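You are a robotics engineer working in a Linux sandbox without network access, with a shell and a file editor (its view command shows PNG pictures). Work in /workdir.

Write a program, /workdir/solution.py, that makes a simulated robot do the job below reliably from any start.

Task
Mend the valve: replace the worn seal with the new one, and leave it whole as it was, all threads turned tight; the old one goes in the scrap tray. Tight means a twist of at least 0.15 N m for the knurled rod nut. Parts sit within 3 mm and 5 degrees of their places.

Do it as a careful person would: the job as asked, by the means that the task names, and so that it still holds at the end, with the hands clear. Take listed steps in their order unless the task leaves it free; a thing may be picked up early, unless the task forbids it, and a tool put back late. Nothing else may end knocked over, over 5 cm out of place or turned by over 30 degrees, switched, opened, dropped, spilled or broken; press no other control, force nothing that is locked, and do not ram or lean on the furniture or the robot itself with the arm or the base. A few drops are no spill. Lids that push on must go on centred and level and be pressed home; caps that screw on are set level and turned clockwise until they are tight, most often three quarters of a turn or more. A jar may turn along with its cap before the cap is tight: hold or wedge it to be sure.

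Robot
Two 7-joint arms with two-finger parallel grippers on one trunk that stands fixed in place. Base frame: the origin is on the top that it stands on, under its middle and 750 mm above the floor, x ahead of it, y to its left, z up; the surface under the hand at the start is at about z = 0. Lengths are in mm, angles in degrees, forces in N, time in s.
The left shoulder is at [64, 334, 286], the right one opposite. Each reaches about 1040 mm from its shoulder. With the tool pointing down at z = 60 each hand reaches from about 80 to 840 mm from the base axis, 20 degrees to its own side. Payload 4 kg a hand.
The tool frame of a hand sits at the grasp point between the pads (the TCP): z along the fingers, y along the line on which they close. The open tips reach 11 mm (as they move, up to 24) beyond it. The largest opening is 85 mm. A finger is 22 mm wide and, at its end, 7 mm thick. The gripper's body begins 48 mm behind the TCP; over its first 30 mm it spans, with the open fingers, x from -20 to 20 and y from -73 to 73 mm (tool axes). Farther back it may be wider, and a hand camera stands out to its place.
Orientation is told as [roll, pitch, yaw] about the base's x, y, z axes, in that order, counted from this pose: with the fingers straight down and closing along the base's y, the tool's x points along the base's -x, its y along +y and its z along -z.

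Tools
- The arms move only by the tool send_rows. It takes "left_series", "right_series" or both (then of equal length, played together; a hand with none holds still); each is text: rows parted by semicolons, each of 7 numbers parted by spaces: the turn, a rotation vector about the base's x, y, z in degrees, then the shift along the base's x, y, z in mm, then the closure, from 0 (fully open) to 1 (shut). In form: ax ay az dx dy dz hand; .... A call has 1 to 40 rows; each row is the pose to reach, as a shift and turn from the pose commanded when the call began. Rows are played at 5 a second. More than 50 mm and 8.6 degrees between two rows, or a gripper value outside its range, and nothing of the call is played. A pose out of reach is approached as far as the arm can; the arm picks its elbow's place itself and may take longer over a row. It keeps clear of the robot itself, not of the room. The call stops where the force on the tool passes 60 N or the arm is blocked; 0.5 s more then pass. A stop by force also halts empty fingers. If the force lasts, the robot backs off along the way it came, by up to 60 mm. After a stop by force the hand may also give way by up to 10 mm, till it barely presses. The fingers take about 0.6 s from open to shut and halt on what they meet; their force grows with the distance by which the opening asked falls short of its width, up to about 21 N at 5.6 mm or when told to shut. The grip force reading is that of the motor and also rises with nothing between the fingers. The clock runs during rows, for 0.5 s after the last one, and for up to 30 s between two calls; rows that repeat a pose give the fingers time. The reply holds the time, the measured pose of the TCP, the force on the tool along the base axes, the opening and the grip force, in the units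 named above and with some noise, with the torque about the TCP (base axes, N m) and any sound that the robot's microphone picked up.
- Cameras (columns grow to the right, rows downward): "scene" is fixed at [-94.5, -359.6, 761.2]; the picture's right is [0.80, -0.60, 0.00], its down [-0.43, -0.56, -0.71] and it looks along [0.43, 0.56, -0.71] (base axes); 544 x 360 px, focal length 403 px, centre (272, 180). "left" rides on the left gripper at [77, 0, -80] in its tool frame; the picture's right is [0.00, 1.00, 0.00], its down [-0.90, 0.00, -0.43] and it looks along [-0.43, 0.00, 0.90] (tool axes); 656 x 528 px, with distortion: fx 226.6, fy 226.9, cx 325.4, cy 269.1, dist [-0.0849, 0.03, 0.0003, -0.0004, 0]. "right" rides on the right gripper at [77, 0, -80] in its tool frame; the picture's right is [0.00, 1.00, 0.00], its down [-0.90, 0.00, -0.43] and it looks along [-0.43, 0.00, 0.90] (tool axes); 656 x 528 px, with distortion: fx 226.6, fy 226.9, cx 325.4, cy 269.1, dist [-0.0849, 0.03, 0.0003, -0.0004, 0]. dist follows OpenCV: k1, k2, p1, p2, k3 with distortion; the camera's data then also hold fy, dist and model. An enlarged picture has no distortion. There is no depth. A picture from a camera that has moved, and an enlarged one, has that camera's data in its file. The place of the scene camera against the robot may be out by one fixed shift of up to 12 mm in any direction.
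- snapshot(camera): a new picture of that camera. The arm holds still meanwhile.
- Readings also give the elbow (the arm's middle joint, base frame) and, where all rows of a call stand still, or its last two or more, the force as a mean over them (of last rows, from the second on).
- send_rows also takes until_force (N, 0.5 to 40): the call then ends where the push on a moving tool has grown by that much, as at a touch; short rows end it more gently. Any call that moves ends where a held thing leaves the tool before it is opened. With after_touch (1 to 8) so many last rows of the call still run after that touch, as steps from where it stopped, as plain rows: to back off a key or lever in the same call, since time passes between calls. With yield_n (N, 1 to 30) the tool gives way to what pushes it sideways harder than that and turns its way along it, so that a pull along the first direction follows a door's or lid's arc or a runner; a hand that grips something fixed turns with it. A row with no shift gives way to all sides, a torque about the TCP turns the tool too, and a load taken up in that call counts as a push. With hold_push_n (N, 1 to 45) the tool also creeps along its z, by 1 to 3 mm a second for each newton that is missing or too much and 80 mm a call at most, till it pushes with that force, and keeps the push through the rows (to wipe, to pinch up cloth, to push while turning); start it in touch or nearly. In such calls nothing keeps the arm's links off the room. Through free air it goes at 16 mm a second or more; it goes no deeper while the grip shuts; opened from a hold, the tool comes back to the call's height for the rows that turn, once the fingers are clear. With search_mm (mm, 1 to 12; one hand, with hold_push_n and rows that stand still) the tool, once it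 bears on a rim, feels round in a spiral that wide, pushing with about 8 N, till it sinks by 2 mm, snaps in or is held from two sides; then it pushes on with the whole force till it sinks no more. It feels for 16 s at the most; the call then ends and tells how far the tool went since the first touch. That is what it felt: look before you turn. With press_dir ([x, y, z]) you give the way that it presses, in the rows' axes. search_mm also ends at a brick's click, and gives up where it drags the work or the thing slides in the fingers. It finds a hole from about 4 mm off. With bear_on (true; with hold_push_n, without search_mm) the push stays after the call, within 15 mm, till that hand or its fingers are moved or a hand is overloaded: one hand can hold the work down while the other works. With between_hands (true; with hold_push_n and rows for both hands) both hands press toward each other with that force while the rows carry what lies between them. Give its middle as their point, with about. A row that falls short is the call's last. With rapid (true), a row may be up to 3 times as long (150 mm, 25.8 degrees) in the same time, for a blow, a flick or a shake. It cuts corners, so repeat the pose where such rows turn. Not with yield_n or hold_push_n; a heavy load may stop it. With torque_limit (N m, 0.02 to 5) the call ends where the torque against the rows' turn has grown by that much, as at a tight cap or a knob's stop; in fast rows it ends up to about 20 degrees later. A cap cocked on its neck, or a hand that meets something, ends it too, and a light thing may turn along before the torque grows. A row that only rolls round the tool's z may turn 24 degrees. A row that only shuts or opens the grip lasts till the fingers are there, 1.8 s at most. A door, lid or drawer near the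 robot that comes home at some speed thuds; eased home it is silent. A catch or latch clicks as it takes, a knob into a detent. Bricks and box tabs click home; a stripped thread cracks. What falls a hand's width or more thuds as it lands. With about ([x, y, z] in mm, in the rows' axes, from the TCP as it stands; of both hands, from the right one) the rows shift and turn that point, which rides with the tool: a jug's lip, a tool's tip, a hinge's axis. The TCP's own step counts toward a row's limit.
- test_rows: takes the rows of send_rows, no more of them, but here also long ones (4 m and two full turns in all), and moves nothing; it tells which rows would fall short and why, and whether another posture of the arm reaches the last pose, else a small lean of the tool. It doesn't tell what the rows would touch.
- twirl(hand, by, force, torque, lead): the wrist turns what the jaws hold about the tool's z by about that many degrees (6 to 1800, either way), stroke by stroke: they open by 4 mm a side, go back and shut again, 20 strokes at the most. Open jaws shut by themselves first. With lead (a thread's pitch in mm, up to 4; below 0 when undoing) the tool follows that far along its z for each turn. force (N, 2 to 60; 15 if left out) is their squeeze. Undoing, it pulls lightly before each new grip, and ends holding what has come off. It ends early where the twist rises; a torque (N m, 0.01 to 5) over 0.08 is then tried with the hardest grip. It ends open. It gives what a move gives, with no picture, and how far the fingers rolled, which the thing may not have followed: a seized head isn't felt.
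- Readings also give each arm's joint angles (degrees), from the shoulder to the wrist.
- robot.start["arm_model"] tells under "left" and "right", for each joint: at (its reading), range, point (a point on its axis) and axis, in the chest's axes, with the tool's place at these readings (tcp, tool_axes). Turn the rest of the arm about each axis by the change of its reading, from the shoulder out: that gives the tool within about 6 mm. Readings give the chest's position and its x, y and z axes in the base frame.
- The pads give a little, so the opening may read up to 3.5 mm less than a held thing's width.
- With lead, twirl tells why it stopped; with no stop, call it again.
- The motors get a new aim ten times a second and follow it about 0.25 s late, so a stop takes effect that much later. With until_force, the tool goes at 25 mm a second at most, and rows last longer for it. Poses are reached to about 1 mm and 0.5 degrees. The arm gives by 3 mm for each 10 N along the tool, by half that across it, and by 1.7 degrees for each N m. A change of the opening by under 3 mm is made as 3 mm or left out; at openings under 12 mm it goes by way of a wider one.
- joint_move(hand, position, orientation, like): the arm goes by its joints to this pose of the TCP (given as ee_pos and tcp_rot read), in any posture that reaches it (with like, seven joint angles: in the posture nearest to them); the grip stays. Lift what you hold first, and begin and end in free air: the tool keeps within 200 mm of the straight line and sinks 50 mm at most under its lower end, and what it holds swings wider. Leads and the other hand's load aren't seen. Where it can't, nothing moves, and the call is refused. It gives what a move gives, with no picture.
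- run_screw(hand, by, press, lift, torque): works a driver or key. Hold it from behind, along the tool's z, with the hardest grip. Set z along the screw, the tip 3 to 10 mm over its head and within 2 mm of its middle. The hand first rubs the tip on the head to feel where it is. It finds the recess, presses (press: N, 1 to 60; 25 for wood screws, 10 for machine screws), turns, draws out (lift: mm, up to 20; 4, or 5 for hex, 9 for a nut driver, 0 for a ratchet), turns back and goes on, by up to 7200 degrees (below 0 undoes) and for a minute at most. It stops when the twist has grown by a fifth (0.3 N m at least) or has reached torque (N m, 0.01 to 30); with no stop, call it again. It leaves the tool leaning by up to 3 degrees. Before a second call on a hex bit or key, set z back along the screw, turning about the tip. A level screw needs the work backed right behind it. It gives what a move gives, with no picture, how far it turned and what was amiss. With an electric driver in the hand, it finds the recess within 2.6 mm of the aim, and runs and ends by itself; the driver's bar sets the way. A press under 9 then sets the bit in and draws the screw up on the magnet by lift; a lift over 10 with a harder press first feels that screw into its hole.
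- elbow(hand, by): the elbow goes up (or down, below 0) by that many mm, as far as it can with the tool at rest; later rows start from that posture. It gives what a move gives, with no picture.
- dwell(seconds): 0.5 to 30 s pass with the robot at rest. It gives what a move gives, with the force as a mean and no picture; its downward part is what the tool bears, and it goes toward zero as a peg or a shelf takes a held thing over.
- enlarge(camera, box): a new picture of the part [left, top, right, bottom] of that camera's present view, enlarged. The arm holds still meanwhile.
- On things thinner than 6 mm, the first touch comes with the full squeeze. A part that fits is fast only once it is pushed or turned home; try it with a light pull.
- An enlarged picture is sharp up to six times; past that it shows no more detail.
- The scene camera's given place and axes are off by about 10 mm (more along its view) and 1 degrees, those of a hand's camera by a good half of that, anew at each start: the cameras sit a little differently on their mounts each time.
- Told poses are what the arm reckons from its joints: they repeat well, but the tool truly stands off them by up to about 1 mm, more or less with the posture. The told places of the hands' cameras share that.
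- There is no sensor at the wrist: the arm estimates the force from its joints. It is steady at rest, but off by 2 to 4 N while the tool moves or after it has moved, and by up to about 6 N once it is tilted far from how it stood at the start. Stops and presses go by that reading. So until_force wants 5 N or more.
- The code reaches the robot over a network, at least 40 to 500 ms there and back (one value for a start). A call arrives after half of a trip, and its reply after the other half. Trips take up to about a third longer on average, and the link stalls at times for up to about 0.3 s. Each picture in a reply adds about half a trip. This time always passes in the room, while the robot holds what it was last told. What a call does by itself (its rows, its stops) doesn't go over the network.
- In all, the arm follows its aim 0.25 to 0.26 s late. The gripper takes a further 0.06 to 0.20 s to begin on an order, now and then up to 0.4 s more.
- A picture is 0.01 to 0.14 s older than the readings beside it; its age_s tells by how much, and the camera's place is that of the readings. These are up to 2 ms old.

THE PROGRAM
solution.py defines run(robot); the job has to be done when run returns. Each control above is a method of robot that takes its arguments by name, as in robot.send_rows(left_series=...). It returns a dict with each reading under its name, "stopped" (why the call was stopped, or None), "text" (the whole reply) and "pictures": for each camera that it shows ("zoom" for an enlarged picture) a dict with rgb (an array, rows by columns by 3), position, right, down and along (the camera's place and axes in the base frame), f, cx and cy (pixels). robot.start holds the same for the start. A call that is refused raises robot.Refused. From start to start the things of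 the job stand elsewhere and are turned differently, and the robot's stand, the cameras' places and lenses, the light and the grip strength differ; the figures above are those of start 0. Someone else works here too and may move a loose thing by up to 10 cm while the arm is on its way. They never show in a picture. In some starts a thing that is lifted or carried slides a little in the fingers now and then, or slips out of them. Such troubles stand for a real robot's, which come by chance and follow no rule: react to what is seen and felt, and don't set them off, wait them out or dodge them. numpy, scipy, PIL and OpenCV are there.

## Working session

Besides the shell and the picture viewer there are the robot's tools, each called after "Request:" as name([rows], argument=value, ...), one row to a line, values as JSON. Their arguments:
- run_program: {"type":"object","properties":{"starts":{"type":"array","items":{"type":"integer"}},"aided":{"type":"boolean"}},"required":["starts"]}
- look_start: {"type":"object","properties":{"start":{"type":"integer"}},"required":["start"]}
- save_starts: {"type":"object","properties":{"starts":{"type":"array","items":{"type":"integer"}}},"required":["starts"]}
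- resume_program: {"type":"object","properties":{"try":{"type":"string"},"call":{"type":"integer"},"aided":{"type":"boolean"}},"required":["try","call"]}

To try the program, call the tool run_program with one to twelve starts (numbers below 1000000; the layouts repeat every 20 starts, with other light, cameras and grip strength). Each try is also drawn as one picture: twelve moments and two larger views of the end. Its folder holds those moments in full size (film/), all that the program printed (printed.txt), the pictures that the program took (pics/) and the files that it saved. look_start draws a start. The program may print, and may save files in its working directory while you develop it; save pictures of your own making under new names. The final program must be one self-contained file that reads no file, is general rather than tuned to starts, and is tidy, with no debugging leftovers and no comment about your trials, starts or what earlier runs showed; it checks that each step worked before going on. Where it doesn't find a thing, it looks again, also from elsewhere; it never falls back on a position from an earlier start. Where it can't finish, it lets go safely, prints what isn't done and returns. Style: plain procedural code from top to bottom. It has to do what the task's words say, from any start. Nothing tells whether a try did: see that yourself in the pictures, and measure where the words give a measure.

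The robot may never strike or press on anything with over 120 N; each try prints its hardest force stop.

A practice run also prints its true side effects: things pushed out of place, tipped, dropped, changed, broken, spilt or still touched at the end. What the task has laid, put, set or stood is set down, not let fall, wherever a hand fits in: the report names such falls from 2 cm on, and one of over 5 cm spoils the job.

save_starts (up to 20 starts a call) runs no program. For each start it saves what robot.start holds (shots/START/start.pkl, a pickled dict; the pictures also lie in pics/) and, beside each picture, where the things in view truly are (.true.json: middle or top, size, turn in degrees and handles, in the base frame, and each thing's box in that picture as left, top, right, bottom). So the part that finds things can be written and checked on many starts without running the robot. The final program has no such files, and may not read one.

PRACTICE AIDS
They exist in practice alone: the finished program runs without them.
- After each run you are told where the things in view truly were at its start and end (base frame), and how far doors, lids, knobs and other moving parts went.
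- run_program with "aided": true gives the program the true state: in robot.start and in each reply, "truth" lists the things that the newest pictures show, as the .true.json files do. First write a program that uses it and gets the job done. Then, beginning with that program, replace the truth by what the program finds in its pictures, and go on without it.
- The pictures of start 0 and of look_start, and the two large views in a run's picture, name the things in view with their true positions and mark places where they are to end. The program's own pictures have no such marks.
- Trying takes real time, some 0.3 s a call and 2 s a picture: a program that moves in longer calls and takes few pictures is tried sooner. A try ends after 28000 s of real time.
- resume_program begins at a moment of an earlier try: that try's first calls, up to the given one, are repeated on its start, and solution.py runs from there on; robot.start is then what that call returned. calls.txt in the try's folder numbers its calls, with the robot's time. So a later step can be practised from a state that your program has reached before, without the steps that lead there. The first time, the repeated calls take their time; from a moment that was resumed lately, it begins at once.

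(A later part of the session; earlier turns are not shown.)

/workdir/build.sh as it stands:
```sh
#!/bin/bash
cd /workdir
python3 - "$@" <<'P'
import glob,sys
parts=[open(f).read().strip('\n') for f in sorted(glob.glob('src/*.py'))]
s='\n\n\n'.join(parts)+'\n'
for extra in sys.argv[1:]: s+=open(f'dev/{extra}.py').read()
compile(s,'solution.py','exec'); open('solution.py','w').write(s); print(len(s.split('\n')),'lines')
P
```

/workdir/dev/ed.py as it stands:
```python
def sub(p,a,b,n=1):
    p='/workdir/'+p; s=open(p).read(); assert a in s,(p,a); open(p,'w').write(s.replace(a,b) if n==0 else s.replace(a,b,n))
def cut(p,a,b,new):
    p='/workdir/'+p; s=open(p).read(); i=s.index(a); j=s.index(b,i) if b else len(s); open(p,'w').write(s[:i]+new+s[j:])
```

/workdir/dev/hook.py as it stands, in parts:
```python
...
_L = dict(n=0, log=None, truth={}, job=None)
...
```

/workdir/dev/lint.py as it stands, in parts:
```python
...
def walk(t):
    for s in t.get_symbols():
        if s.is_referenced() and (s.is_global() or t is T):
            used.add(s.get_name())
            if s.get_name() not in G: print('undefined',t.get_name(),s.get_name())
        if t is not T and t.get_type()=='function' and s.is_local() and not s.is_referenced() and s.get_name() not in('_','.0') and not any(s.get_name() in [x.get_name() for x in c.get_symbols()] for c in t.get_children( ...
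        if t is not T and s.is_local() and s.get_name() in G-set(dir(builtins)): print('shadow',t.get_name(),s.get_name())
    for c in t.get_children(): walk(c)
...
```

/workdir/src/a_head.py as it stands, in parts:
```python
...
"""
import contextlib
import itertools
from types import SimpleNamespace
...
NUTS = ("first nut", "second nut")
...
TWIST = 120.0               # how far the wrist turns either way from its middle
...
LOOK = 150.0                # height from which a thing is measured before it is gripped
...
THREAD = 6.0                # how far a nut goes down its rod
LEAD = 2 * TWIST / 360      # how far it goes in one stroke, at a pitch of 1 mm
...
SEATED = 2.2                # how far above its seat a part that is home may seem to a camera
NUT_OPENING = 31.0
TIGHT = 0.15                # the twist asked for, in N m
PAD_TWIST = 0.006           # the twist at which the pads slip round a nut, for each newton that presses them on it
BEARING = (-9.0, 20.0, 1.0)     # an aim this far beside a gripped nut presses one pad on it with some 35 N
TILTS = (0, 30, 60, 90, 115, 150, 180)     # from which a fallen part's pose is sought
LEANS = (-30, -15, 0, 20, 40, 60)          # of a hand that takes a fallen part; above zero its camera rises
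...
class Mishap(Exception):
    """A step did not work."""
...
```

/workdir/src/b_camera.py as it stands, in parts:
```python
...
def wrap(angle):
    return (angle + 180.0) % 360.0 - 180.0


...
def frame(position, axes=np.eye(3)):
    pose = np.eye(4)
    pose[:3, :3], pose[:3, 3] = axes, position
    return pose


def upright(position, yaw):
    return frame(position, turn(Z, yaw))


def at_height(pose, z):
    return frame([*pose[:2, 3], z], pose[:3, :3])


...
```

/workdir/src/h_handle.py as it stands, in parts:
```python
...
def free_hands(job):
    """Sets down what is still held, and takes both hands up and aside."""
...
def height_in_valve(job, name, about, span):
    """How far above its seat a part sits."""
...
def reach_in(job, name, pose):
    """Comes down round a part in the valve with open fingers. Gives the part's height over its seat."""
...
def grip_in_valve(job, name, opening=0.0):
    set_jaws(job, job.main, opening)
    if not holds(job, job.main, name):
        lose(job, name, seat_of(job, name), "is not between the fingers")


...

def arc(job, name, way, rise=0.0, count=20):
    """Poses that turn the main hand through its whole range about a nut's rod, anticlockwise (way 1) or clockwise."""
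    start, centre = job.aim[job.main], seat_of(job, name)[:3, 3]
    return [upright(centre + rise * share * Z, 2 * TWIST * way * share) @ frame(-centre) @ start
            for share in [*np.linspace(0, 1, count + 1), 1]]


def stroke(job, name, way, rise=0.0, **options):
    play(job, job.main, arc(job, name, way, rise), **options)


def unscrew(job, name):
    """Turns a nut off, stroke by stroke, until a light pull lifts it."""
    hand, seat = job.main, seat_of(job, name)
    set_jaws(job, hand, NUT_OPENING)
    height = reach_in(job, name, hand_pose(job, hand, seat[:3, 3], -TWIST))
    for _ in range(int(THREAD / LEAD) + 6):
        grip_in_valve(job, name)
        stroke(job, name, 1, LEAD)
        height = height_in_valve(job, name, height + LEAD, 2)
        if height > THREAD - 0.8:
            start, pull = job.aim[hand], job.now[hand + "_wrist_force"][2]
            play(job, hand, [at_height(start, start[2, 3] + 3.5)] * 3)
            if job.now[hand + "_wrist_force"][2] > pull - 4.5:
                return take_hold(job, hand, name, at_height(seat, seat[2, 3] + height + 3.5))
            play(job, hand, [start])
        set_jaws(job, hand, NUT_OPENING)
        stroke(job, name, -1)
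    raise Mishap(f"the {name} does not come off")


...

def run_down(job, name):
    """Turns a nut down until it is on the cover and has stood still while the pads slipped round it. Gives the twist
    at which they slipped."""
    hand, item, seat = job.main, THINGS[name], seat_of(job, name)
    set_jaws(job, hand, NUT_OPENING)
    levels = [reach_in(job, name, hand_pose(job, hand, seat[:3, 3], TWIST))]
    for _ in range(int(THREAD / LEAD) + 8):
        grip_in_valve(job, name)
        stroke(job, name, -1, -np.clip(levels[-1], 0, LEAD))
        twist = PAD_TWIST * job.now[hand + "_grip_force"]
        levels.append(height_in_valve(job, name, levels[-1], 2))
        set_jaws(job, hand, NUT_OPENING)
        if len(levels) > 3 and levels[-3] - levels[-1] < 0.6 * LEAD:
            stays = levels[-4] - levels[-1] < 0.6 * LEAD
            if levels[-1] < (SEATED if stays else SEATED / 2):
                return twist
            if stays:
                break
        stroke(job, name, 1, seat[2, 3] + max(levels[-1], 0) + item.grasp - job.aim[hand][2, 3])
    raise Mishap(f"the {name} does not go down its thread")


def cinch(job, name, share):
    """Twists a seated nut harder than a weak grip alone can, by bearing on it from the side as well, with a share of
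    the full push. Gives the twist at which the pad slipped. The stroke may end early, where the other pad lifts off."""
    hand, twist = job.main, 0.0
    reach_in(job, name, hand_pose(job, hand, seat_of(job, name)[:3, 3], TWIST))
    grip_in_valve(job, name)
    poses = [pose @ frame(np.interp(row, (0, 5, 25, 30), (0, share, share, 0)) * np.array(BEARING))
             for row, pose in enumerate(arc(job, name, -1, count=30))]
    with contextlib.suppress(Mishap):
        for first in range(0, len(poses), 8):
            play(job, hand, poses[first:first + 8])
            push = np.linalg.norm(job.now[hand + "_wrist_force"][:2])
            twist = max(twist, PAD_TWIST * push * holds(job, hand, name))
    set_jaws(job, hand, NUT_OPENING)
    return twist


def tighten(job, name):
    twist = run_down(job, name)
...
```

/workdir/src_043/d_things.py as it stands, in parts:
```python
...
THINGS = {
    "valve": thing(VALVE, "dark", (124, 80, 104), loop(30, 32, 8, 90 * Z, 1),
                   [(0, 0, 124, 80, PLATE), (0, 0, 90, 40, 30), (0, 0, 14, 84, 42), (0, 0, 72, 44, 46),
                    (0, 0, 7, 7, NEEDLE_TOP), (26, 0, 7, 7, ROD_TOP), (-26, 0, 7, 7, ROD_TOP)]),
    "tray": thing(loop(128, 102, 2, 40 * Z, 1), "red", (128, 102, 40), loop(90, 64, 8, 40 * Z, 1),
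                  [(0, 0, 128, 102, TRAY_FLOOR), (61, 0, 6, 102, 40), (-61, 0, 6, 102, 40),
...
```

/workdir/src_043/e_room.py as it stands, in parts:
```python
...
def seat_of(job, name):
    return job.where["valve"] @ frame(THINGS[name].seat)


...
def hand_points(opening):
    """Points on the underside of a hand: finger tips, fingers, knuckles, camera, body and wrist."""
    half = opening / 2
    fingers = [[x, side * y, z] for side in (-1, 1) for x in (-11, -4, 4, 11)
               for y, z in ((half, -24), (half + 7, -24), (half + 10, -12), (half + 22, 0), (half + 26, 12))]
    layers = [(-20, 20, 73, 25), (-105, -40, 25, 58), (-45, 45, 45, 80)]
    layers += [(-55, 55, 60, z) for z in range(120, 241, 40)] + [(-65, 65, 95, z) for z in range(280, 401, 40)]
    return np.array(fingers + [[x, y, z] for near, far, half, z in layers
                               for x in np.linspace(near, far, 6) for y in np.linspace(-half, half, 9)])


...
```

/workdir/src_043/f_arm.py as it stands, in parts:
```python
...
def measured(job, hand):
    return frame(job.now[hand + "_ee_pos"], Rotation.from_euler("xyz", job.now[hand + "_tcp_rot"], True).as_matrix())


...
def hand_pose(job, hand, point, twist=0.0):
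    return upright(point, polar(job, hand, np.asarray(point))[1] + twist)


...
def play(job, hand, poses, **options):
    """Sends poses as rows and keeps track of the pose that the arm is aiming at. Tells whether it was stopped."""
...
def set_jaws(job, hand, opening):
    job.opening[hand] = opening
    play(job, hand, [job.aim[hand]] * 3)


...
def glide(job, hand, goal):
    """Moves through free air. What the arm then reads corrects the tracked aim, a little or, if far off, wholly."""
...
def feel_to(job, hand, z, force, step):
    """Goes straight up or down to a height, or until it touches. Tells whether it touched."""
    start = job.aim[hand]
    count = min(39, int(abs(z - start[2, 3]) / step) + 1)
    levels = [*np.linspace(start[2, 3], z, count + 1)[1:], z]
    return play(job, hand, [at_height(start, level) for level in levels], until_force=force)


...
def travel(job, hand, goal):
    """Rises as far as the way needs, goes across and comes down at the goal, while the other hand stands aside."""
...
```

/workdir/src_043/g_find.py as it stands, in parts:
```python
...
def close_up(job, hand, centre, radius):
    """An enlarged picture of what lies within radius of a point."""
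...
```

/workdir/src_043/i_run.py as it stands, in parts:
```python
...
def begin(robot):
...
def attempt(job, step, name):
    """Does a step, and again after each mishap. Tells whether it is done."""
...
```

Request:
run_program(starts=[391,361,109,16,362,363], aided=true)

```text
start 391: the program ran to its end; ended at 176 s after 87 calls; force stops 0; side effects: none; picture: runs/049_start391/film.png
truly, at the start (base frame, mm): new seal middle [274.0, 212.0, 7.0], turned -11.0 degrees; air barrel middle [240.0, 72.0, 60.0], turned -90.0 degrees; brass piston middle [240.0, 72.0, 76.0], turned -90.0 degrees; end cover middle [240.0, 72.0, 82.0], turned -90.0 degrees; knurled rod nut middle [240.0, 98.0, 97.0], turned -90.0 degrees; knurled rod nut middle [240.0, 46.0, 97.0], turned -90.0 degrees; scrap tray top [175.0, -152.0, 4.0], turned -129.0 degrees; valve leaflet middle [486.0, 68.0, 133.0], turned -99.0 degrees; supply carton middle [665.0, -408.0, 55.0], turned -87.0 degrees; parts box middle [690.0, 542.0, 23.0], turned -97.0 degrees
truly, at the end (base frame, mm): new seal middle [274.0, 212.0, 7.0], turned -11.0 degrees; air barrel middle [240.0, 72.0, 60.0], turned -90.0 degrees; brass piston middle [240.0, 72.0, 76.0], turned -90.0 degrees; end cover middle [240.0, 72.0, 82.0], turned -90.0 degrees; knurled rod nut middle [240.0, 98.0, 97.0], turned -113.0 degrees; knurled rod nut middle [240.0, 46.0, 97.0], turned -117.0 degrees; scrap tray top [175.0, -152.0, 4.0], turned -129.0 degrees
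first nut g 23.3 plain -99.0 | push 35 z 128.2 [-0.2, -10.9, 34.7] drift [2.8 0.5 0.2] w 0.0  nut -109.0 | push 35 z 128.0 [-0.3, -6.4, 34.8] drift [3.6 2.5 0. ] w 0.0  nut -111.0 | push 42 z 128.4 [1.3, -14.0, 41.4] drift [ 4.  -0.7 -0.2] w 0.0  nut -113.0 | end -113.0
second nut g 23.1 plain -102.0 | push 35 z 128.4 [2.2, -5.9, 34.0] drift [2.9 2.2 0.1] w 5.9  nut -112.0 | push 35 z 128.4 [5.3, -8.9, 35.9] drift [5.7 0.1 0. ] w 6.5  nut -114.0 | push 42 z 128.6 [0.1, -7.2, 41.3] drift [ 2.7  2.4 -0.4] w 6.8  nut -117.0 | end -117.0
END calls 87 t 176.2 main right

start 361: the program ran to its end; ended at 148 s after 87 calls; force stops 0; side effects: none; picture: runs/049_start361/film.png
truly, at the start (base frame, mm): new seal middle [148.0, 147.0, 7.0], turned -136.0 degrees; air barrel middle [240.0, 72.0, 60.0], turned -90.0 degrees; brass piston middle [240.0, 72.0, 76.0], turned -90.0 degrees; end cover middle [240.0, 72.0, 82.0], turned -90.0 degrees; knurled rod nut middle [240.0, 98.0, 97.0], turned -90.0 degrees; knurled rod nut middle [240.0, 46.0, 97.0], turned -90.0 degrees; scrap tray top [240.0, -118.0, 4.0], turned -69.0 degrees; valve leaflet middle [443.0, -46.0, 133.0], turned -91.0 degrees; scrap tray middle [240.0, -118.0, 20.0], turned -69.0 degrees
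truly, at the end (base frame, mm): new seal middle [148.0, 147.0, 7.0], turned -136.0 degrees; air barrel middle [240.0, 72.0, 60.0], turned -90.0 degrees; brass piston middle [240.0, 72.0, 76.0], turned -90.0 degrees; end cover middle [240.0, 72.0, 82.0], turned -90.0 degrees; knurled rod nut middle [240.0, 98.0, 97.0], turned -112.0 degrees; knurled rod nut middle [240.0, 46.0, 97.0], turned -117.0 degrees; scrap tray top [240.0, -118.0, 4.0], turned -69.0 degrees
first nut g 20.2 plain -98.0 | push 35 z 128.0 [0.5, -10.9, 35.2] drift [ 3.9  0.1 -0.3] w 0.0  nut -109.0 | push 35 z 127.6 [0.1, -10.7, 33.9] drift [ 3.8 -0.8  0.1] w 0.0  nut -110.0 | push 42 z 127.7 [0.1, -14.5, 42.0] drift [ 4.3 -0.5  0. ] w 0.0  nut -112.0 | end -112.0
second nut g 19.6 plain -101.0 | push 35 z 128.0 [0.4, -6.7, 34.9] drift [3.  2.  0.1] w 6.5  nut -112.0 | push 35 z 128.0 [2.3, -9.9, 35.1] drift [5.1 0.2 0.2] w 6.8  nut -114.0 | push 42 z 128.0 [-2.3, -8.6, 42.7] drift [2.3 2.7 0.1] w 6.8  nut -117.0 | end -117.0
END calls 87 t 148.0 main right

start 109: the program ran to its end; ended at 151 s after 87 calls; force stops 0; side effects: none; picture: runs/049_start109/film.png
truly, at the start (base frame, mm): new seal middle [127.0, 179.0, 7.0], turned 139.0 degrees; air barrel middle [190.0, 72.0, 60.0], turned -90.0 degrees; brass piston middle [190.0, 72.0, 76.0], turned -90.0 degrees; end cover middle [190.0, 72.0, 82.0], turned -90.0 degrees; knurled rod nut middle [190.0, 98.0, 97.0], turned -90.0 degrees; knurled rod nut middle [190.0, 46.0, 97.0], turned -90.0 degrees; scrap tray top [261.0, -170.0, 4.0], turned -72.0 degrees; valve leaflet middle [505.0, -33.0, 133.0], turned -98.0 degrees; parts box middle [640.0, 542.0, 23.0], turned -97.0 degrees; scrap tray middle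 [261.0, -170.0, 20.0], turned -72.0 degrees
truly, at the end (base frame, mm): new seal middle [127.0, 179.0, 7.0], turned 139.0 degrees; air barrel middle [190.0, 72.0, 60.0], turned -90.0 degrees; brass piston middle [190.0, 72.0, 76.0], turned -90.0 degrees; end cover middle [190.0, 72.0, 82.0], turned -90.0 degrees; knurled rod nut middle [190.0, 98.0, 97.0], turned -114.0 degrees; knurled rod nut middle [190.0, 46.0, 97.0], turned -118.0 degrees; scrap tray top [261.0, -170.0, 4.0], turned -72.0 degrees; supply carton middle [615.0, -408.0, 55.0], turned -87.0 degrees
first nut g 42.9 plain -109.0 | push 35 z 127.8 [4.3, -10.7, 34.2] drift [ 5.5 -1.1  0. ] w 0.0  nut -110.0 | push 35 z 127.8 [3.1, -8.4, 33.9] drift [ 3.7 -0.2 -0.1] w 0.0  nut -112.0 | push 42 z 127.8 [2.0, -10.0, 42.3] drift [ 3.5  1.4 -0.2] w 0.0  nut -114.0 | end -114.0
second nut g 42.1 plain -111.0 | push 35 z 128.2 [-2.0, -3.3, 33.7] drift [ 1.9  2.3 -0.2] w 4.4  nut -114.0 | push 35 z 128.3 [2.9, -11.0, 35.5] drift [ 5.1 -0.5 -0.3] w 5.1  nut -115.0 | push 42 z 128.1 [-0.8, -5.5, 40.5] drift [ 1.5  2.8 -0.1] w 4.8  nut -118.0 | end -118.0
END calls 87 t 150.7 main right

start 16: the program ran to its end; ended at 182 s after 87 calls; force stops 0; side effects: none; picture: runs/049_start16/film.png
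truly, at the start (base frame, mm): new seal middle [172.0, 222.0, 7.0], turned -122.0 degrees; air barrel middle [190.0, -28.0, 60.0], turned -90.0 degrees; brass piston middle [190.0, -28.0, 76.0], turned -90.0 degrees; end cover middle [190.0, -28.0, 82.0], turned -90.0 degrees; knurled rod nut middle [190.0, -2.0, 97.0], turned -90.0 degrees; knurled rod nut middle [190.0, -54.0, 97.0], turned -90.0 degrees; scrap tray top [182.0, -188.0, 4.0], turned -70.0 degrees; valve leaflet middle [446.0, -68.0, 133.0], turned -101.0 degrees; parts box middle [640.0, 442.0, 23.0], turned -97.0 degrees; scrap tray middle [182.0, -188.0, 20.0], turned -70.0 degrees
truly, at the end (base frame, mm): new seal middle [172.0, 222.0, 7.0], turned -122.0 degrees; air barrel middle [190.0, -28.0, 60.0], turned -90.0 degrees; brass piston middle [190.0, -28.0, 76.0], turned -90.0 degrees; end cover middle [190.0, -28.0, 82.0], turned -90.0 degrees; knurled rod nut middle [190.0, -2.0, 97.0], turned -111.0 degrees; knurled rod nut middle [190.0, -54.0, 97.0], turned -113.0 degrees; scrap tray top [182.0, -188.0, 4.0], turned -70.0 degrees; supply carton middle [615.0, -508.0, 55.0], turned -87.0 degrees
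first nut g 21.1 plain -98.0 | push 35 z 127.9 [-8.6, 2.7, 33.3] drift [-4.4 -3.4 -0.2] w 0.0  nut -106.0 | push 35 z 127.9 [0.6, 2.3, 36.5] drift [-0.2 -4.9 -0.3] w 0.0  nut -109.0 | ce: 11.0
left_joint angles: [31.1, 32.3, -53.5, 117.0, 35.0, 47.7, -12.3]
left_elbow: [253.0, 222.8, 644.0]
right_ee_pos: [369.9, -500.1, 400.3]
right_tcp_rot: [-0.1, -0.1, 151.1]
right_wrist_force: [1.0, 2.0, 1.8]
right_mean force: [1.03, 1.97, 1.8]
right_torque: [-0.29, 0.16, -0.13]
right_gripper_width: 85.1
right_grip_force: 0.0
right_joint angles: [-28.7, 5.5, 0.3, 83.6, -0.1, 91.1, 0.1]
right_elbow: [93.0, -354.0, 705.0]
left joints allow a turn about the tool's z of: [220.0, -250.0]
chest position: [-0.1, -0.1, 286.0]
chest axes: [[1.0, 0.0, 0.0003], [0.0, 1.0, 0.0], [-0.0003, 0.0, 1.0]]
push 42 z 127.9 [-9.7, 1.4, 42.7] drift [-5.3 -4.2  0. ] w 0.0  nut -111.0 | end -111.0
second nut g 20.7 plain -101.0 | push 35 z 128.4 [-5.1, 1.9, 34.3] drift [-2.2 -5.1 -0.2] w 6.4  nut -110.0 | push 35 z 128.2 [-7.0, 1.2, 35.1] drift [-4.  -4.3 -0.2] w 6.4  nut -111.0 | push 42 z 128.2 [-4.1, 2.0, 42.4] drift [-2.6 -6.  -0.1] w 6.4  nut -113.0 | end -113.0
END calls 87 t 181.8 main left

start 362: the program ran to its end; ended at 154 s after 88 calls; force stops 0; side effects: none; picture: runs/049_start362/film.png
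truly, at the start (base frame, mm): new seal middle [230.0, -244.0, 7.0], turned -143.0 degrees; air barrel middle [380.0, 13.0, 60.0], turned 45.0 degrees; brass piston middle [380.0, 13.0, 76.0], turned 45.0 degrees; end cover middle [380.0, 13.0, 82.0], turned 45.0 degrees; knurled rod nut middle [362.0, -6.0, 97.0], turned 45.0 degrees; knurled rod nut middle [399.0, 31.0, 97.0], turned 45.0 degrees; scrap tray top [581.0, 204.0, 4.0], turned 45.0 degrees; scrap tray middle [581.0, 204.0, 20.0], turned 45.0 degrees; valve leaflet middle [252.0, 208.0, 133.0], turned 43.0 degrees
truly, at the end (base frame, mm): new seal middle [230.0, -244.0, 7.0], turned -143.0 degrees; air barrel middle [380.0, 13.0, 60.0], turned 45.0 degrees; brass piston middle [380.0, 13.0, 76.0], turned 45.0 degrees; end cover middle [380.0, 13.0, 82.0], turned 45.0 degrees; knurled rod nut middle [362.0, -6.0, 97.0], turned 22.0 degrees; knurled rod nut middle [399.0, 31.0, 97.0], turned 18.0 degrees; scrap tray top [581.0, 204.0, 4.0], turned 45.0 degrees; supply carton middle [419.0, 653.0, 55.0], turned 48.0 degrees
first nut g 23.8 plain 34.0 | push 35 z 128.9 [-2.5, -9.0, 36.3] drift [ 3.2 -1.4 -0.2] w 0.0  nut 27.0 | push 35 z 128.6 [-1.7, -4.7, 35.1] drift [ 3.5  1.5 -0.1] w 0.0  nut 25.0 | push 42 z 128.8 [-5.9, -8.2, 42.6] drift [ 2.5  0.1 -0.2] w 0.0  nut 22.0 | end 22.0
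second nut g 23.8 plain 32.0 | push 35 z 129.3 [-0.9, -5.5, 34.4] drift [ 4.7 -0.1 -0.3] w 0.0  nut 23.0 | [call 63] LIFT the right hand stopped: stopped in row 1 (right hand): the held thing  push 35 z 129.3 [1.5, -5.7, 34.3] drift [ 6.  -0.3 -0.3] w 6.7  nut 21.0 | push 42 z 129.3 [-3.6, -6.3, 42.3] drift [ 2.7  2.4 -0.3] w 6.7  nut 18.0 | end 18.0
END calls 88 t 153.8 main right

start 363: the program ran to its end; ended at 151 s after 87 calls; force stops 0; side effects: none; picture: runs/049_start363/film.png
truly, at the start (base frame, mm): new seal middle [75.0, 95.0, 7.0], turned -88.0 degrees; air barrel middle [190.0, 72.0, 60.0], turned -90.0 degrees; brass piston middle [190.0, 72.0, 76.0], turned -90.0 degrees; end cover middle [190.0, 72.0, 82.0], turned -90.0 degrees; knurled rod nut middle [190.0, 98.0, 97.0], turned -90.0 degrees; knurled rod nut middle [190.0, 46.0, 97.0], turned -90.0 degrees; scrap tray top [182.0, -119.0, 4.0], turned -89.0 degrees; valve leaflet middle [463.0, -19.0, 133.0], turned -91.0 degrees; parts box middle [640.0, 542.0, 23.0], turned -97.0 degrees; scrap tray middle [182.0, -119.0, 20.0], turned -89.0 degrees
truly, at the end (base frame, mm): new seal middle [75.0, 95.0, 7.0], turned -88.0 degrees; air barrel middle [190.0, 72.0, 60.0], turned -90.0 degrees; brass piston middle [190.0, 72.0, 76.0], turned -90.0 degrees; end cover middle [190.0, 72.0, 82.0], turned -90.0 degrees; knurled rod nut middle [190.0, 98.0, 97.0], turned -113.0 degrees; knurled rod nut middle [190.0, 46.0, 97.0], turned -119.0 degrees; scrap tray top [182.0, -119.0, 4.0], turned -89.0 degrees; supply carton middle [615.0, -408.0, 55.0], turned -87.0 degrees
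first nut g 24.1 plain -101.0 | push 35 z 128.0 [4.4, -10.1, 35.1] drift [ 4.2  0.2 -0.2] w 0.0  nut -108.0 | push 35 z 128.0 [3.2, -8.2, 34.9] drift [ 3.7  0.7 -0.2] w 0.0  nut -110.0 | push 42 z 127.7 [5.3, -12.5, 41.6] drift [ 4.8 -0.3  0. ] w 0.0  nut -113.0 | end -113.0
second nut g 23.8 plain -104.0 | push 35 z 128.3 [-0.1, -3.9, 33.6] drift [2.7 2.8 0. ] w 5.6  nut -113.0 | push 35 z 128.2 [4.4, -7.7, 35.1] drift [5.  1.2 0. ] w 6.5  nut -115.0 | push 42 z 128.1 [1.2, -6.7, 42.2] drift [1.7 2.7 0.2] w 5.9  nut -118.0 | end -119.0
END calls 87 t 150.7 main right
```

```bash
cd /workdir && python3 - <<'E'
exec(open('dev/ed.py').read())
sub('src/a_head.py','import contextlib\n','')
sub('src/a_head.py','''PAD_TWIST = 0.006           # the twist at which the pads slip round a nut, for each newton that presses them on it
BEARING = (-9.0, 20.0, 1.0)     # an aim this far beside a gripped nut presses one pad on it with some 35 N
''','''PAD_TWIST = 0.006           # the twist at which the fingers slip on a nut, for each newton that presses them on it
PRESS = 38.0                # with which the fingertips press on a nut to tighten it, in N
TIPS = 24.0                 # how far they reach beyond the TCP
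''')
cut('src/h_handle.py','def arc(job','def unscrew','''def stroke(job, name, way, rise=0.0, **options):
    """Turns the main hand through its whole range about a nut's rod, anticlockwise (way 1) or clockwise."""
    start, centre = job.aim[job.main], seat_of(job, name)[:3, 3]
    poses = [upright(centre + rise * share * Z, 2 * TWIST * way * share) @ frame(-centre) @ start
             for share in [*np.linspace(0, 1, 21), 1]]
    play(job, job.main, poses, **options)


''')
cut('src/h_handle.py','def run_down',None,'''def run_down(job, name):
    """Turns a nut down until it is on the cover and has stood still while the pads slipped round it."""
    hand, item, seat = job.main, THINGS[name], seat_of(job, name)
    set_jaws(job, hand, NUT_OPENING)
    levels = [reach_in(job, name, hand_pose(job, hand, seat[:3, 3], TWIST))]
    for _ in range(int(THREAD / LEAD) + 8):
        grip_in_valve(job, name)
        stroke(job, name, -1, -np.clip(levels[-1], 0, LEAD))
        levels.append(height_in_valve(job, name, levels[-1], 2))
        set_jaws(job, hand, NUT_OPENING)
        if len(levels) > 3 and levels[-3] - levels[-1] < 0.6 * LEAD:
            stays = levels[-4] - levels[-1] < 0.6 * LEAD
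            if levels[-1] < (SEATED if stays else SEATED / 2):
                return glide(job, hand, at_height(job.aim[hand], LOOK))
            if stays:
                break
        stroke(job, name, 1, seat[2, 3] + max(levels[-1], 0) + item.grasp - job.aim[hand][2, 3])
    raise Mishap(f"the {name} does not go down its thread")


def cinch(job, name, twist):
    """Presses the shut fingertips on a seated nut and turns them clockwise till they slip. Gives the twist at which
    they did, or none if they did not stay on its top."""
    hand, top = job.main, seat_of(job, name)[:3, 3] + (THINGS[name].size[2] + TIPS) * Z
    travel(job, hand, hand_pose(job, hand, top + 8 * Z, twist))
    feel_to(job, hand, top[2] - 6, 6, 1.5)
    poses = [job.aim[hand] @ upright([0, 0, 0], angle) for angle in np.interp(range(16), (3, 12), (0, -54))]
    stopped = play(job, hand, poses, hold_push_n=PRESS)
    push, offset = job.now[hand + "_wrist_force"][2], measured(job, hand)[:3, 3] - top
    glide(job, hand, at_height(job.aim[hand], LOOK))
    return PAD_TWIST * push if not stopped and abs(offset[2]) < 3 and np.linalg.norm(offset) < 8 else 0.0


def tighten(job, name):
    """Runs a nut down and then cinches it, since a weak grip alone may slip before it is tight."""
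    run_down(job, name)
    set_jaws(job, job.main, 0)
    twist = max(cinch(job, name, 30), cinch(job, name, -30))
    set_jaws(job, job.main, NUT_OPENING)
    if twist < TIGHT:
        raise Mishap(f"the {name} got a twist of only {twist:.2f} N m")
''')
sub('src/e_room.py','((half, -24), (half + 7, -24),','((half, -TIPS), (half + 7, -TIPS),')
E
cat > dev/x_twist.py <<'E'


# ======== experiment (aided): real calibration; loosen each nut by two strokes, then put_on; prints the true yaw
_cinch = cinch
def cinch(job, name, twist):
    def yaw():
        seat = seat_of(job, name); close_up(job, job.main, seat[:3, 3], 30)
        T = [t for t in _L['T'] if 'nut' in t[0] and np.linalg.norm(np.array(t[1][:2]) - seat[:2, 3]) < 8]
        return round(wrap(job.yaw0 - T[0][2])) if T else None
    a = yaw(); t = _cinch(job, name, twist); print('cinch', a, '->', yaw(), 'est %.2f' % t, 'off', (job.aim[job.main] - seat_of(job, name))[:2, 3].round(1), end='; '); return t
def _run(robot):
    job = begin(robot)
    job.yaw0 = next(t['yaw'] for t in robot.start['truth'] if 'nut' in t['name'])
    attempt(job, get_ready, 'things'); hand = job.main
    for name in NUTS:
        seat = seat_of(job, name)
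        set_jaws(job, hand, NUT_OPENING); reach_in(job, name, hand_pose(job, hand, seat[:3, 3], -TWIST))
        grip_in_valve(job, name); stroke(job, name, 1, LEAD); g = job.now[hand + '_grip_force']; set_jaws(job, hand, NUT_OPENING)
        glide(job, hand, at_height(job.aim[hand], LOOK)); attempt(job, put_on, name); print()
    print('grip', g, hand); free_hands(job)
E
python3 dev/lint.py | grep -v "shadow\|unused local"; awk 'length>120' src/*.py; ./build.sh hook x_twist
```

```text
unused ['NUT', 'NUT_BELOW', 'SEAL', '_time']
long [1533, 1544, 1549, 1550, 1567, 1568, 1569, 1574, 1602, 1627]
1597 lines
```

Request:
run_program(starts=[391,16,362,0,4,385,7,13], aided=true)

```text
start 391: the program ran to its end; ended at 448 s after 195 calls; force stops 0; side effects: none; picture: runs/050_start391/film.png
truly, at the start (base frame, mm): new seal middle [274.0, 212.0, 7.0], turned -11.0 degrees; air barrel middle [240.0, 72.0, 60.0], turned -90.0 degrees; brass piston middle [240.0, 72.0, 76.0], turned -90.0 degrees; end cover middle [240.0, 72.0, 82.0], turned -90.0 degrees; knurled rod nut middle [240.0, 98.0, 97.0], turned -90.0 degrees; knurled rod nut middle [240.0, 46.0, 97.0], turned -90.0 degrees; scrap tray top [175.0, -152.0, 4.0], turned -129.0 degrees; valve leaflet middle [486.0, 68.0, 133.0], turned -99.0 degrees; supply carton middle [665.0, -408.0, 55.0], turned -87.0 degrees; parts box middle [690.0, 542.0, 23.0], turned -97.0 degrees
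truly, at the end (base frame, mm): new seal middle [274.0, 212.0, 7.0], turned -11.0 degrees; air barrel middle [240.0, 72.0, 60.0], turned -90.0 degrees; brass piston middle [240.0, 72.0, 76.0], turned -90.0 degrees; end cover middle [240.0, 72.0, 82.0], turned -90.0 degrees; knurled rod nut middle [240.0, 98.0, 97.0], turned -111.0 degrees; knurled rod nut middle [240.0, 46.0, 97.0], turned -112.0 degrees; scrap tray top [175.0, -152.0, 4.0], turned -129.0 degrees
cinch 10 -> 19 est 0.22 off [-0.  -0.4]; cinch 19 -> 21 est 0.22 off [0.6 0.2]; 
cinch 12 -> 18 est 0.22 off [ 0.4 -0.1]; cinch 18 -> 22 est 0.22 off [-0.6 -0.1]; 
grip 22.8 left
END calls 195 t 447.6 main left

start 16: the program ran to its end; ended at 483 s after 199 calls; force stops 0; side effects: none; picture: runs/050_start16/film.png
truly, at the start (base frame, mm): new seal middle [172.0, 222.0, 7.0], turned -122.0 degrees; air barrel middle [190.0, -28.0, 60.0], turned -90.0 degrees; brass piston middle [190.0, -28.0, 76.0], turned -90.0 degrees; end cover middle [190.0, -28.0, 82.0], turned -90.0 degrees; knurled rod nut middle [190.0, -2.0, 97.0], turned -90.0 degrees; knurled rod nut middle [190.0, -54.0, 97.0], turned -90.0 degrees; scrap tray top [182.0, -188.0, 4.0], turned -70.0 degrees; valve leaflet middle [446.0, -68.0, 133.0], turned -101.0 degrees; parts box middle [640.0, 442.0, 23.0], turned -97.0 degrees; scrap tray middle [182.0, -188.0, 20.0], turned -70.0 degrees
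truly, at the end (base frame, mm): new seal middle [172.0, 222.0, 7.0], turned -122.0 degrees; air barrel middle [190.0, -28.0, 60.0], turned -90.0 degrees; brass piston middle [190.0, -28.0, 76.0], turned -90.0 degrees; end cover middle [190.0, -28.0, 82.0], turned -90.0 degrees; knurled rod nut middle [190.0, -2.0, 97.0], turned -113.0 degrees; knurled rod nut middle [190.0, -54.0, 97.0], turned -110.0 degrees; scrap tray top [182.0, -188.0, 4.0], turned -70.0 degrees; supply carton middle [615.0, -508.0, 55.0], turned -87.0 degrees
cinch 9 -> 16 est 0.23 off [ 0.3 -0.6]; cinch 16 -> 20 est 0.23 off [0.2 1. ]; 
cinch 12 -> 20 est 0.22 off [-0.  -0.1]; cinch 20 -> 23 est 0.22 off [-0.4  1. ]; 
grip 20.5 left
END calls 199 t 482.8 main left

start 362: the program ran to its end; ended at 369 s after 191 calls; force stops 0; side effects: none; picture: runs/050_start362/film.png
truly, at the start (base frame, mm): new seal middle [230.0, -244.0, 7.0], turned -143.0 degrees; air barrel middle [380.0, 13.0, 60.0], turned 45.0 degrees; brass piston middle [380.0, 13.0, 76.0], turned 45.0 degrees; end cover middle [380.0, 13.0, 82.0], turned 45.0 degrees; knurled rod nut middle [362.0, -6.0, 97.0], turned 45.0 degrees; knurled rod nut middle [399.0, 31.0, 97.0], turned 45.0 degrees; scrap tray top [581.0, 204.0, 4.0], turned 45.0 degrees; scrap tray middle [581.0, 204.0, 20.0], turned 45.0 degrees; valve leaflet middle [252.0, 208.0, 133.0], turned 43.0 degrees
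truly, at the end (base frame, mm): new seal middle [230.0, -244.0, 7.0], turned -143.0 degrees; air barrel middle [380.0, 13.0, 60.0], turned 45.0 degrees; brass piston middle [380.0, 13.0, 76.0], turned 45.0 degrees; end cover middle [380.0, 13.0, 82.0], turned 45.0 degrees; knurled rod nut middle [362.0, -6.0, 97.0], turned 24.0 degrees; knurled rod nut middle [399.0, 31.0, 97.0], turned 26.0 degrees; scrap tray top [581.0, 204.0, 4.0], turned 45.0 degrees; supply carton middle [419.0, 653.0, 55.0], turned 48.0 degrees
cinch 12 -> 16 est 0.22 off [0.1 0.3]; cinch 16 -> 19 est 0.23 off [-0.   0.2]; 
cinch 14 -> 17 est 0.22 off [ 0.3 -0.3]; cinch 17 -> 21 est 0.22 off [-0.1  0.5]; 
grip 23.6 left
END calls 191 t 369.2 main left

start 0: the program ran to its end; ended at 370 s after 190 calls; force stops 0; side effects: none; picture: runs/050_start0/film.png
truly, at the start (base frame, mm): new seal middle [262.0, 207.0, 7.0], turned 9.0 degrees; air barrel middle [240.0, 72.0, 60.0], turned -90.0 degrees; brass piston middle [240.0, 72.0, 76.0], turned -90.0 degrees; end cover middle [240.0, 72.0, 82.0], turned -90.0 degrees; knurled rod nut middle [240.0, 98.0, 97.0], turned -90.0 degrees; knurled rod nut middle [240.0, 46.0, 97.0], turned -90.0 degrees; scrap tray top [279.0, -92.0, 4.0], turned -66.0 degrees; valve leaflet middle [507.0, 203.0, 133.0], turned -100.0 degrees; scrap tray middle [279.0, -92.0, 20.0], turned -66.0 degrees; parts box middle [690.0, 542.0, 23.0], turned -97.0 degrees; supply carton middle [665.0, -408.0, 55.0], turned -87.0 degrees
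truly, at the end (base frame, mm): new seal middle [262.0, 207.0, 7.0], turned 9.0 degrees; air barrel middle [240.0, 72.0, 60.0], turned -90.0 degrees; brass piston middle [240.0, 72.0, 76.0], turned -90.0 degrees; end cover middle [240.0, 72.0, 82.0], turned -90.0 degrees; knurled rod nut middle [240.0, 98.0, 97.0], turned -116.0 degrees; knurled rod nut middle [240.0, 46.0, 97.0], turned -113.0 degrees; scrap tray top [279.0, -92.0, 4.0], turned -66.0 degrees
cinch 6 -> 20 est 0.23 off [0.8 0.4]; cinch 20 -> 23 est 0.23 off [-1.1 -0.3]; 
cinch 9 -> 23 est 0.22 off [-0.3 -0.1]; cinch 23 -> 26 est 0.23 off [-0.5 -0.3]; 
grip 20.6 right
END calls 190 t 369.6 main right

start 4: the program ran to its end; ended at 379 s after 189 calls; force stops 0; side effects: none; picture: runs/050_start4/film.png
truly, at the start (base frame, mm): new seal middle [402.0, 235.0, 7.0], turned 11.0 degrees; air barrel middle [240.0, 22.0, 60.0], turned -90.0 degrees; brass piston middle [240.0, 22.0, 76.0], turned -90.0 degrees; end cover middle [240.0, 22.0, 82.0], turned -90.0 degrees; knurled rod nut middle [240.0, 48.0, 97.0], turned -90.0 degrees; knurled rod nut middle [240.0, -4.0, 97.0], turned -90.0 degrees; scrap tray top [144.0, -194.0, 4.0], turned -62.0 degrees; valve leaflet middle [576.0, -1.0, 133.0], turned -82.0 degrees
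truly, at the end (base frame, mm): new seal middle [402.0, 235.0, 7.0], turned 11.0 degrees; air barrel middle [240.0, 22.0, 60.0], turned -90.0 degrees; brass piston middle [240.0, 22.0, 76.0], turned -90.0 degrees; end cover middle [240.0, 22.0, 82.0], turned -90.0 degrees; knurled rod nut middle [240.0, 48.0, 97.0], turned -113.0 degrees; knurled rod nut middle [240.0, -4.0, 97.0], turned -113.0 degrees; scrap tray top [144.0, -194.0, 4.0], turned -62.0 degrees
cinch 7 -> 22 est 0.22 off [ 0.2 -0.2]; cinch 22 -> 23 est 0.23 off [-0.1  0.1]; 
cinch 10 -> 22 est 0.22 off [0.1 0.4]; cinch 22 -> 23 est 0.23 off [-0.5 -0.6]; 
grip 23.0 left
END calls 189 t 379.1 main left

start 385: the program ran to its end; ended at 342 s after 184 calls; force stops 0; side effects: none; picture: runs/050_start385/film.png
truly, at the start (base frame, mm): new seal middle [183.0, -4.0, 7.0], turned 74.0 degrees; air barrel middle [240.0, 122.0, 60.0], turned -90.0 degrees; brass piston middle [240.0, 122.0, 76.0], turned -90.0 degrees; end cover middle [240.0, 122.0, 82.0], turned -90.0 degrees; knurled rod nut middle [240.0, 148.0, 97.0], turned -90.0 degrees; knurled rod nut middle [240.0, 96.0, 97.0], turned -90.0 degrees; scrap tray top [310.0, -143.0, 4.0], turned -85.0 degrees; valve leaflet middle [572.0, 174.0, 133.0], turned -95.0 degrees; scrap tray middle [310.0, -143.0, 20.0], turned -85.0 degrees
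truly, at the end (base frame, mm): new seal middle [183.0, -4.0, 7.0], turned 74.0 degrees; air barrel middle [240.0, 122.0, 60.0], turned -90.0 degrees; brass piston middle [240.0, 122.0, 76.0], turned -90.0 degrees; end cover middle [240.0, 122.0, 82.0], turned -90.0 degrees; knurled rod nut middle [240.0, 148.0, 97.0], turned -111.0 degrees; knurled rod nut middle [240.0, 96.0, 97.0], turned -115.0 degrees; scrap tray top [310.0, -143.0, 4.0], turned -85.0 degrees
cinch 13 -> 19 est 0.23 off [-0.8  0.2]; cinch 19 -> 21 est 0.23 off [ 0.2 -0.5]; 
cinch 15 -> 23 est 0.23 off [-0.6 -0.2]; cinch 23 -> 25 est 0.23 off [0.3 0.1]; 
grip 24.6 right
END calls 184 t 342.0 main right

start 7: the program ran to its end; ended at 345 s after 186 calls; force stops 0; side effects: none; picture: runs/050_start7/film.png
truly, at the start (base frame, mm): new seal middle [275.0, 146.0, 7.0], turned 147.0 degrees; air barrel middle [190.0, 72.0, 60.0], turned -90.0 degrees; brass piston middle [190.0, 72.0, 76.0], turned -90.0 degrees; end cover middle [190.0, 72.0, 82.0], turned -90.0 degrees; knurled rod nut middle [190.0, 98.0, 97.0], turned -90.0 degrees; knurled rod nut middle [190.0, 46.0, 97.0], turned -90.0 degrees; scrap tray top [285.0, -161.0, 4.0], turned -74.0 degrees; valve leaflet middle [485.0, -18.0, 133.0], turned -84.0 degrees; scrap tray middle [285.0, -161.0, 20.0], turned -74.0 degrees
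truly, at the end (base frame, mm): new seal middle [275.0, 146.0, 7.0], turned 147.0 degrees; air barrel middle [190.0, 72.0, 60.0], turned -90.0 degrees; brass piston middle [190.0, 72.0, 76.0], turned -90.0 degrees; end cover middle [190.0, 72.0, 82.0], turned -90.0 degrees; knurled rod nut middle [190.0, 98.0, 97.0], turned -114.0 degrees; knurled rod nut middle [190.0, 46.0, 97.0], turned -117.0 degrees; scrap tray top [285.0, -161.0, 4.0], turned -74.0 degrees; supply carton middle [615.0, -408.0, 55.0], turned -87.0 degrees
cinch 21 -> 23 est 0.22 off [-0.4 -0.6]; cinch 23 -> 24 est 0.23 off [ 0.5 -0. ]; 
cinch 24 -> 26 est 0.23 off [-0.4  0.3]; cinch 26 -> 27 est 0.22 off [ 0.4 -0.2]; 
grip 36.2 right
END calls 186 t 345.1 main right

start 13: the program ran to its end; ended at 357 s after 186 calls; force stops 0; side effects: none; picture: runs/050_start13/film.png
truly, at the start (base frame, mm): new seal middle [243.0, 100.0, 7.0], turned 80.0 degrees; air barrel middle [240.0, -28.0, 60.0], turned -90.0 degrees; brass piston middle [240.0, -28.0, 76.0], turned -90.0 degrees; end cover middle [240.0, -28.0, 82.0], turned -90.0 degrees; knurled rod nut middle [240.0, -2.0, 97.0], turned -90.0 degrees; knurled rod nut middle [240.0, -54.0, 97.0], turned -90.0 degrees; scrap tray top [292.0, -220.0, 4.0], turned -64.0 degrees; valve leaflet middle [506.0, 96.0, 133.0], turned -84.0 degrees; scrap tray middle [292.0, -220.0, 20.0], turned -64.0 degrees; supply carton middle [665.0, -508.0, 55.0], turned -87.0 degrees
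truly, at the end (base frame, mm): new seal middle [243.0, 100.0, 7.0], turned 80.0 degrees; air barrel middle [240.0, -28.0, 60.0], turned -90.0 degrees; brass piston middle [240.0, -28.0, 76.0], turned -90.0 degrees; end cover middle [240.0, -28.0, 82.0], turned -90.0 degrees; knurled rod nut middle [240.0, -2.0, 97.0], turned -113.0 degrees; knurled rod nut middle [240.0, -54.0, 97.0], turned -113.0 degrees; scrap tray top [292.0, -220.0, 4.0], turned -64.0 degrees
cinch 11 -> 21 est 0.22 off [0.3 0.1]; cinch 21 -> 23 est 0.22 off [-1. -0.]; 
cinch 13 -> 22 est 0.22 off [-0.   0.4]; cinch 22 -> 23 est 0.22 off [-0.2 -0.5]; 
grip 23.7 left
END calls 186 t 356.7 main left
```

```bash
cd /workdir && rm -rf src_050 && cp -r src src_050 && ./build.sh && python3 dev/lint.py; python3 -m pyflakes solution.py 2>/dev/null; awk 'length>120' solution.py | wc -l; grep -n "open(\|truth\|pickle\|print(\|import " solution.py; echo; grep -n -i "start [0-9]\|trial\|earlier\|debug\|todo\|run [0-9]" solution.py; sed -n 1,40p solution.py; python3 - <<'E'
import ast,re
s=open('/workdir/solution.py').read(); t=ast.parse(s)
names=[n.name for n in t.body if isinstance(n,(ast.FunctionDef,ast.ClassDef))]+[x.id for n in t.body if isinstance(n,ast.Assign) for tt in n.targets for x in ast.walk(tt) if isinstance(x,ast.Name)]
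print('used once:',[n for n in names if len(re.findall(r'\b'+n+r'\b',s))<2])
print({a:len(re.findall(r'job\.'+a+r'\b',s)) for a in set(re.findall(r'job\.(\w+)',s))})
E
```

```text
1514 lines
shadow project x
shadow coloured colour
shadow loop run
unused local loop marks
shadow block x
unused local edge_errors axes
unused local edge_errors own
unused local refine_shape shape
unused local refine_shape grain
unused local refine_shape power
shadow refine_shape slopes
shadow thing colour
shadow thing boxes
shadow part colour
shadow part holds
shadow carve name
unused local carve mat
shadow boxes_of name
unused local boxes_of pose
shadow boxes_of x
unused local boxes without
shadow boxes name
unused local gap points
shadow seat_of name
shadow footing name
unused local hand_points half
shadow hand_points x
shadow likely_places name
shadow polar x
shadow survey x
shadow has_colour colour
shadow look name
unused local likeness inside
shadow blank_out name
shadow examine name
unused local examine ground
shadow worth_a_look name
shadow find name
shadow find attempt
shadow find x
unused local misfit points
unused local misfit change
shadow lose name
shadow hand_at name
shadow grip_at name
shadow holds name
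shadow check_grip name
shadow take_hold name
shadow pick name
shadow let_go name
shadow set_down name
unused local park hands
shadow fetch name
shadow grasps name
shadow take_up name
unused local landings start
unused local landings ground
unused local landings points
unused local landings lean
shadow put_right name
shadow over_seat name
shadow height_in_valve name
shadow reach_in name
shadow grip_in_valve name
shadow in_seat name
shadow draw_off name
shadow lower_into name
shadow insert name
shadow stroke name
unused local stroke way
unused local stroke rise
shadow stroke rise
unused local stroke start
unused local stroke centre
shadow unscrew name
shadow start_nut name
shadow run_down name
shadow cinch name
shadow tighten name
shadow get_ready name
shadow genexpr name
shadow take_off name
shadow scrap name
shadow put_on name
shadow recover name
shadow lambda name
shadow attempt name
shadow run name
shadow genexpr name
unused ['NUT', 'NUT_BELOW', 'SEAL', 'run']
long []
0
6:import itertools
7:from types import SimpleNamespace
9:import cv2
10:import numpy as np
11:from scipy import ndimage
12:from scipy.optimize import least_squares
13:from scipy.spatial.transform import Rotation
1494:            print(f"Mishap: {mishap}.")
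1509:            print(f"The hands are not clear: {mishap}.")
1511:        print("Not done: " + "; ".join(f"{step.__name__.replace('_', ' ')} the {name}" for step, name in steps) + ".")
1513:        print("The valve is mended, its nuts are tight and the worn seal is in the scrap tray.")

"""Mends the valve: takes it apart, scraps the worn seal, fits the new one and builds the valve up again.

Lengths are in mm and angles in degrees. A pose is a 4 x 4 matrix in the base frame. A hand's pose has z up and
its fingers closing along y; a thing's pose lies in the middle of its underside, with x along its length.
"""
import itertools
from types import SimpleNamespace

import cv2
import numpy as np
from scipy import ndimage
from scipy.optimize import least_squares
from scipy.spatial.transform import Rotation

X, Y, Z = np.eye(3)
HANDS = ("left", "right")
NUTS = ("first nut", "second nut")
REACH = (255.0, 690.0)      # from the shoulder, with the fingers pointing down
TWIST = 120.0               # how far the wrist turns either way from its middle
HIGH = 400.0                # a hand at this height is above everything on the table
LOOK = 150.0                # height from which a thing is measured before it is gripped
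WRIST = 310.0               # from the TCP to the middle of the wrist
UPPER_ARM, FOREARM, SHOULDER_HEIGHT = 421.0, 314.0, 286.0
ROD_TOP, NEEDLE_TOP = 100.0, 72.0
THREAD = 6.0                # how far a nut goes down its rod
LEAD = 2 * TWIST / 360      # how far it goes in one stroke, at a pitch of 1 mm
TRAY_FLOOR, PLATE = 4.0, 6.0
SEATED = 2.2                # how far above its seat a part that is home may seem to a camera
NUT_OPENING = 31.0
TIGHT = 0.15                # the twist asked for, in N m
PAD_TWIST = 0.006           # the twist at which the fingers slip on a nut, for each newton that presses them on it
PRESS = 38.0                # with which the fingertips press on a nut to tighten it, in N
TIPS = 24.0                 # how far they reach beyond the TCP
TILTS = (0, 30, 60, 90, 115, 150, 180)     # from which a fallen part's pose is sought
LEANS = (-30, -15, 0, 20, 40, 60)          # of a hand that takes a fallen part; above zero its camera rises
TIPPING = 68                # how far a hand leans at most to set a part down
CELL = 10.0                 # of the room's height map
AREA = (0.0, 780.0, -700.0, 700.0)

MAT_TINT = np.array([0.61, 1.0, 0.84])      # red, green and blue, as a camera without a colour cast shows them
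used once: []
{'room': 12, 'holder': 5, 'tried': 2, 'grip': 13, 'inside': 14, 'gain': 2, 'held': 19, 'calibrated': 2, 'now': 11, 'aim': 30, 'where': 37, 'opening': 4, 'robot': 3, 'main': 35, 'shoulder': 13, 'tries': 7, 'mount': 5, 'lost': 12, 'survey': 3}
```

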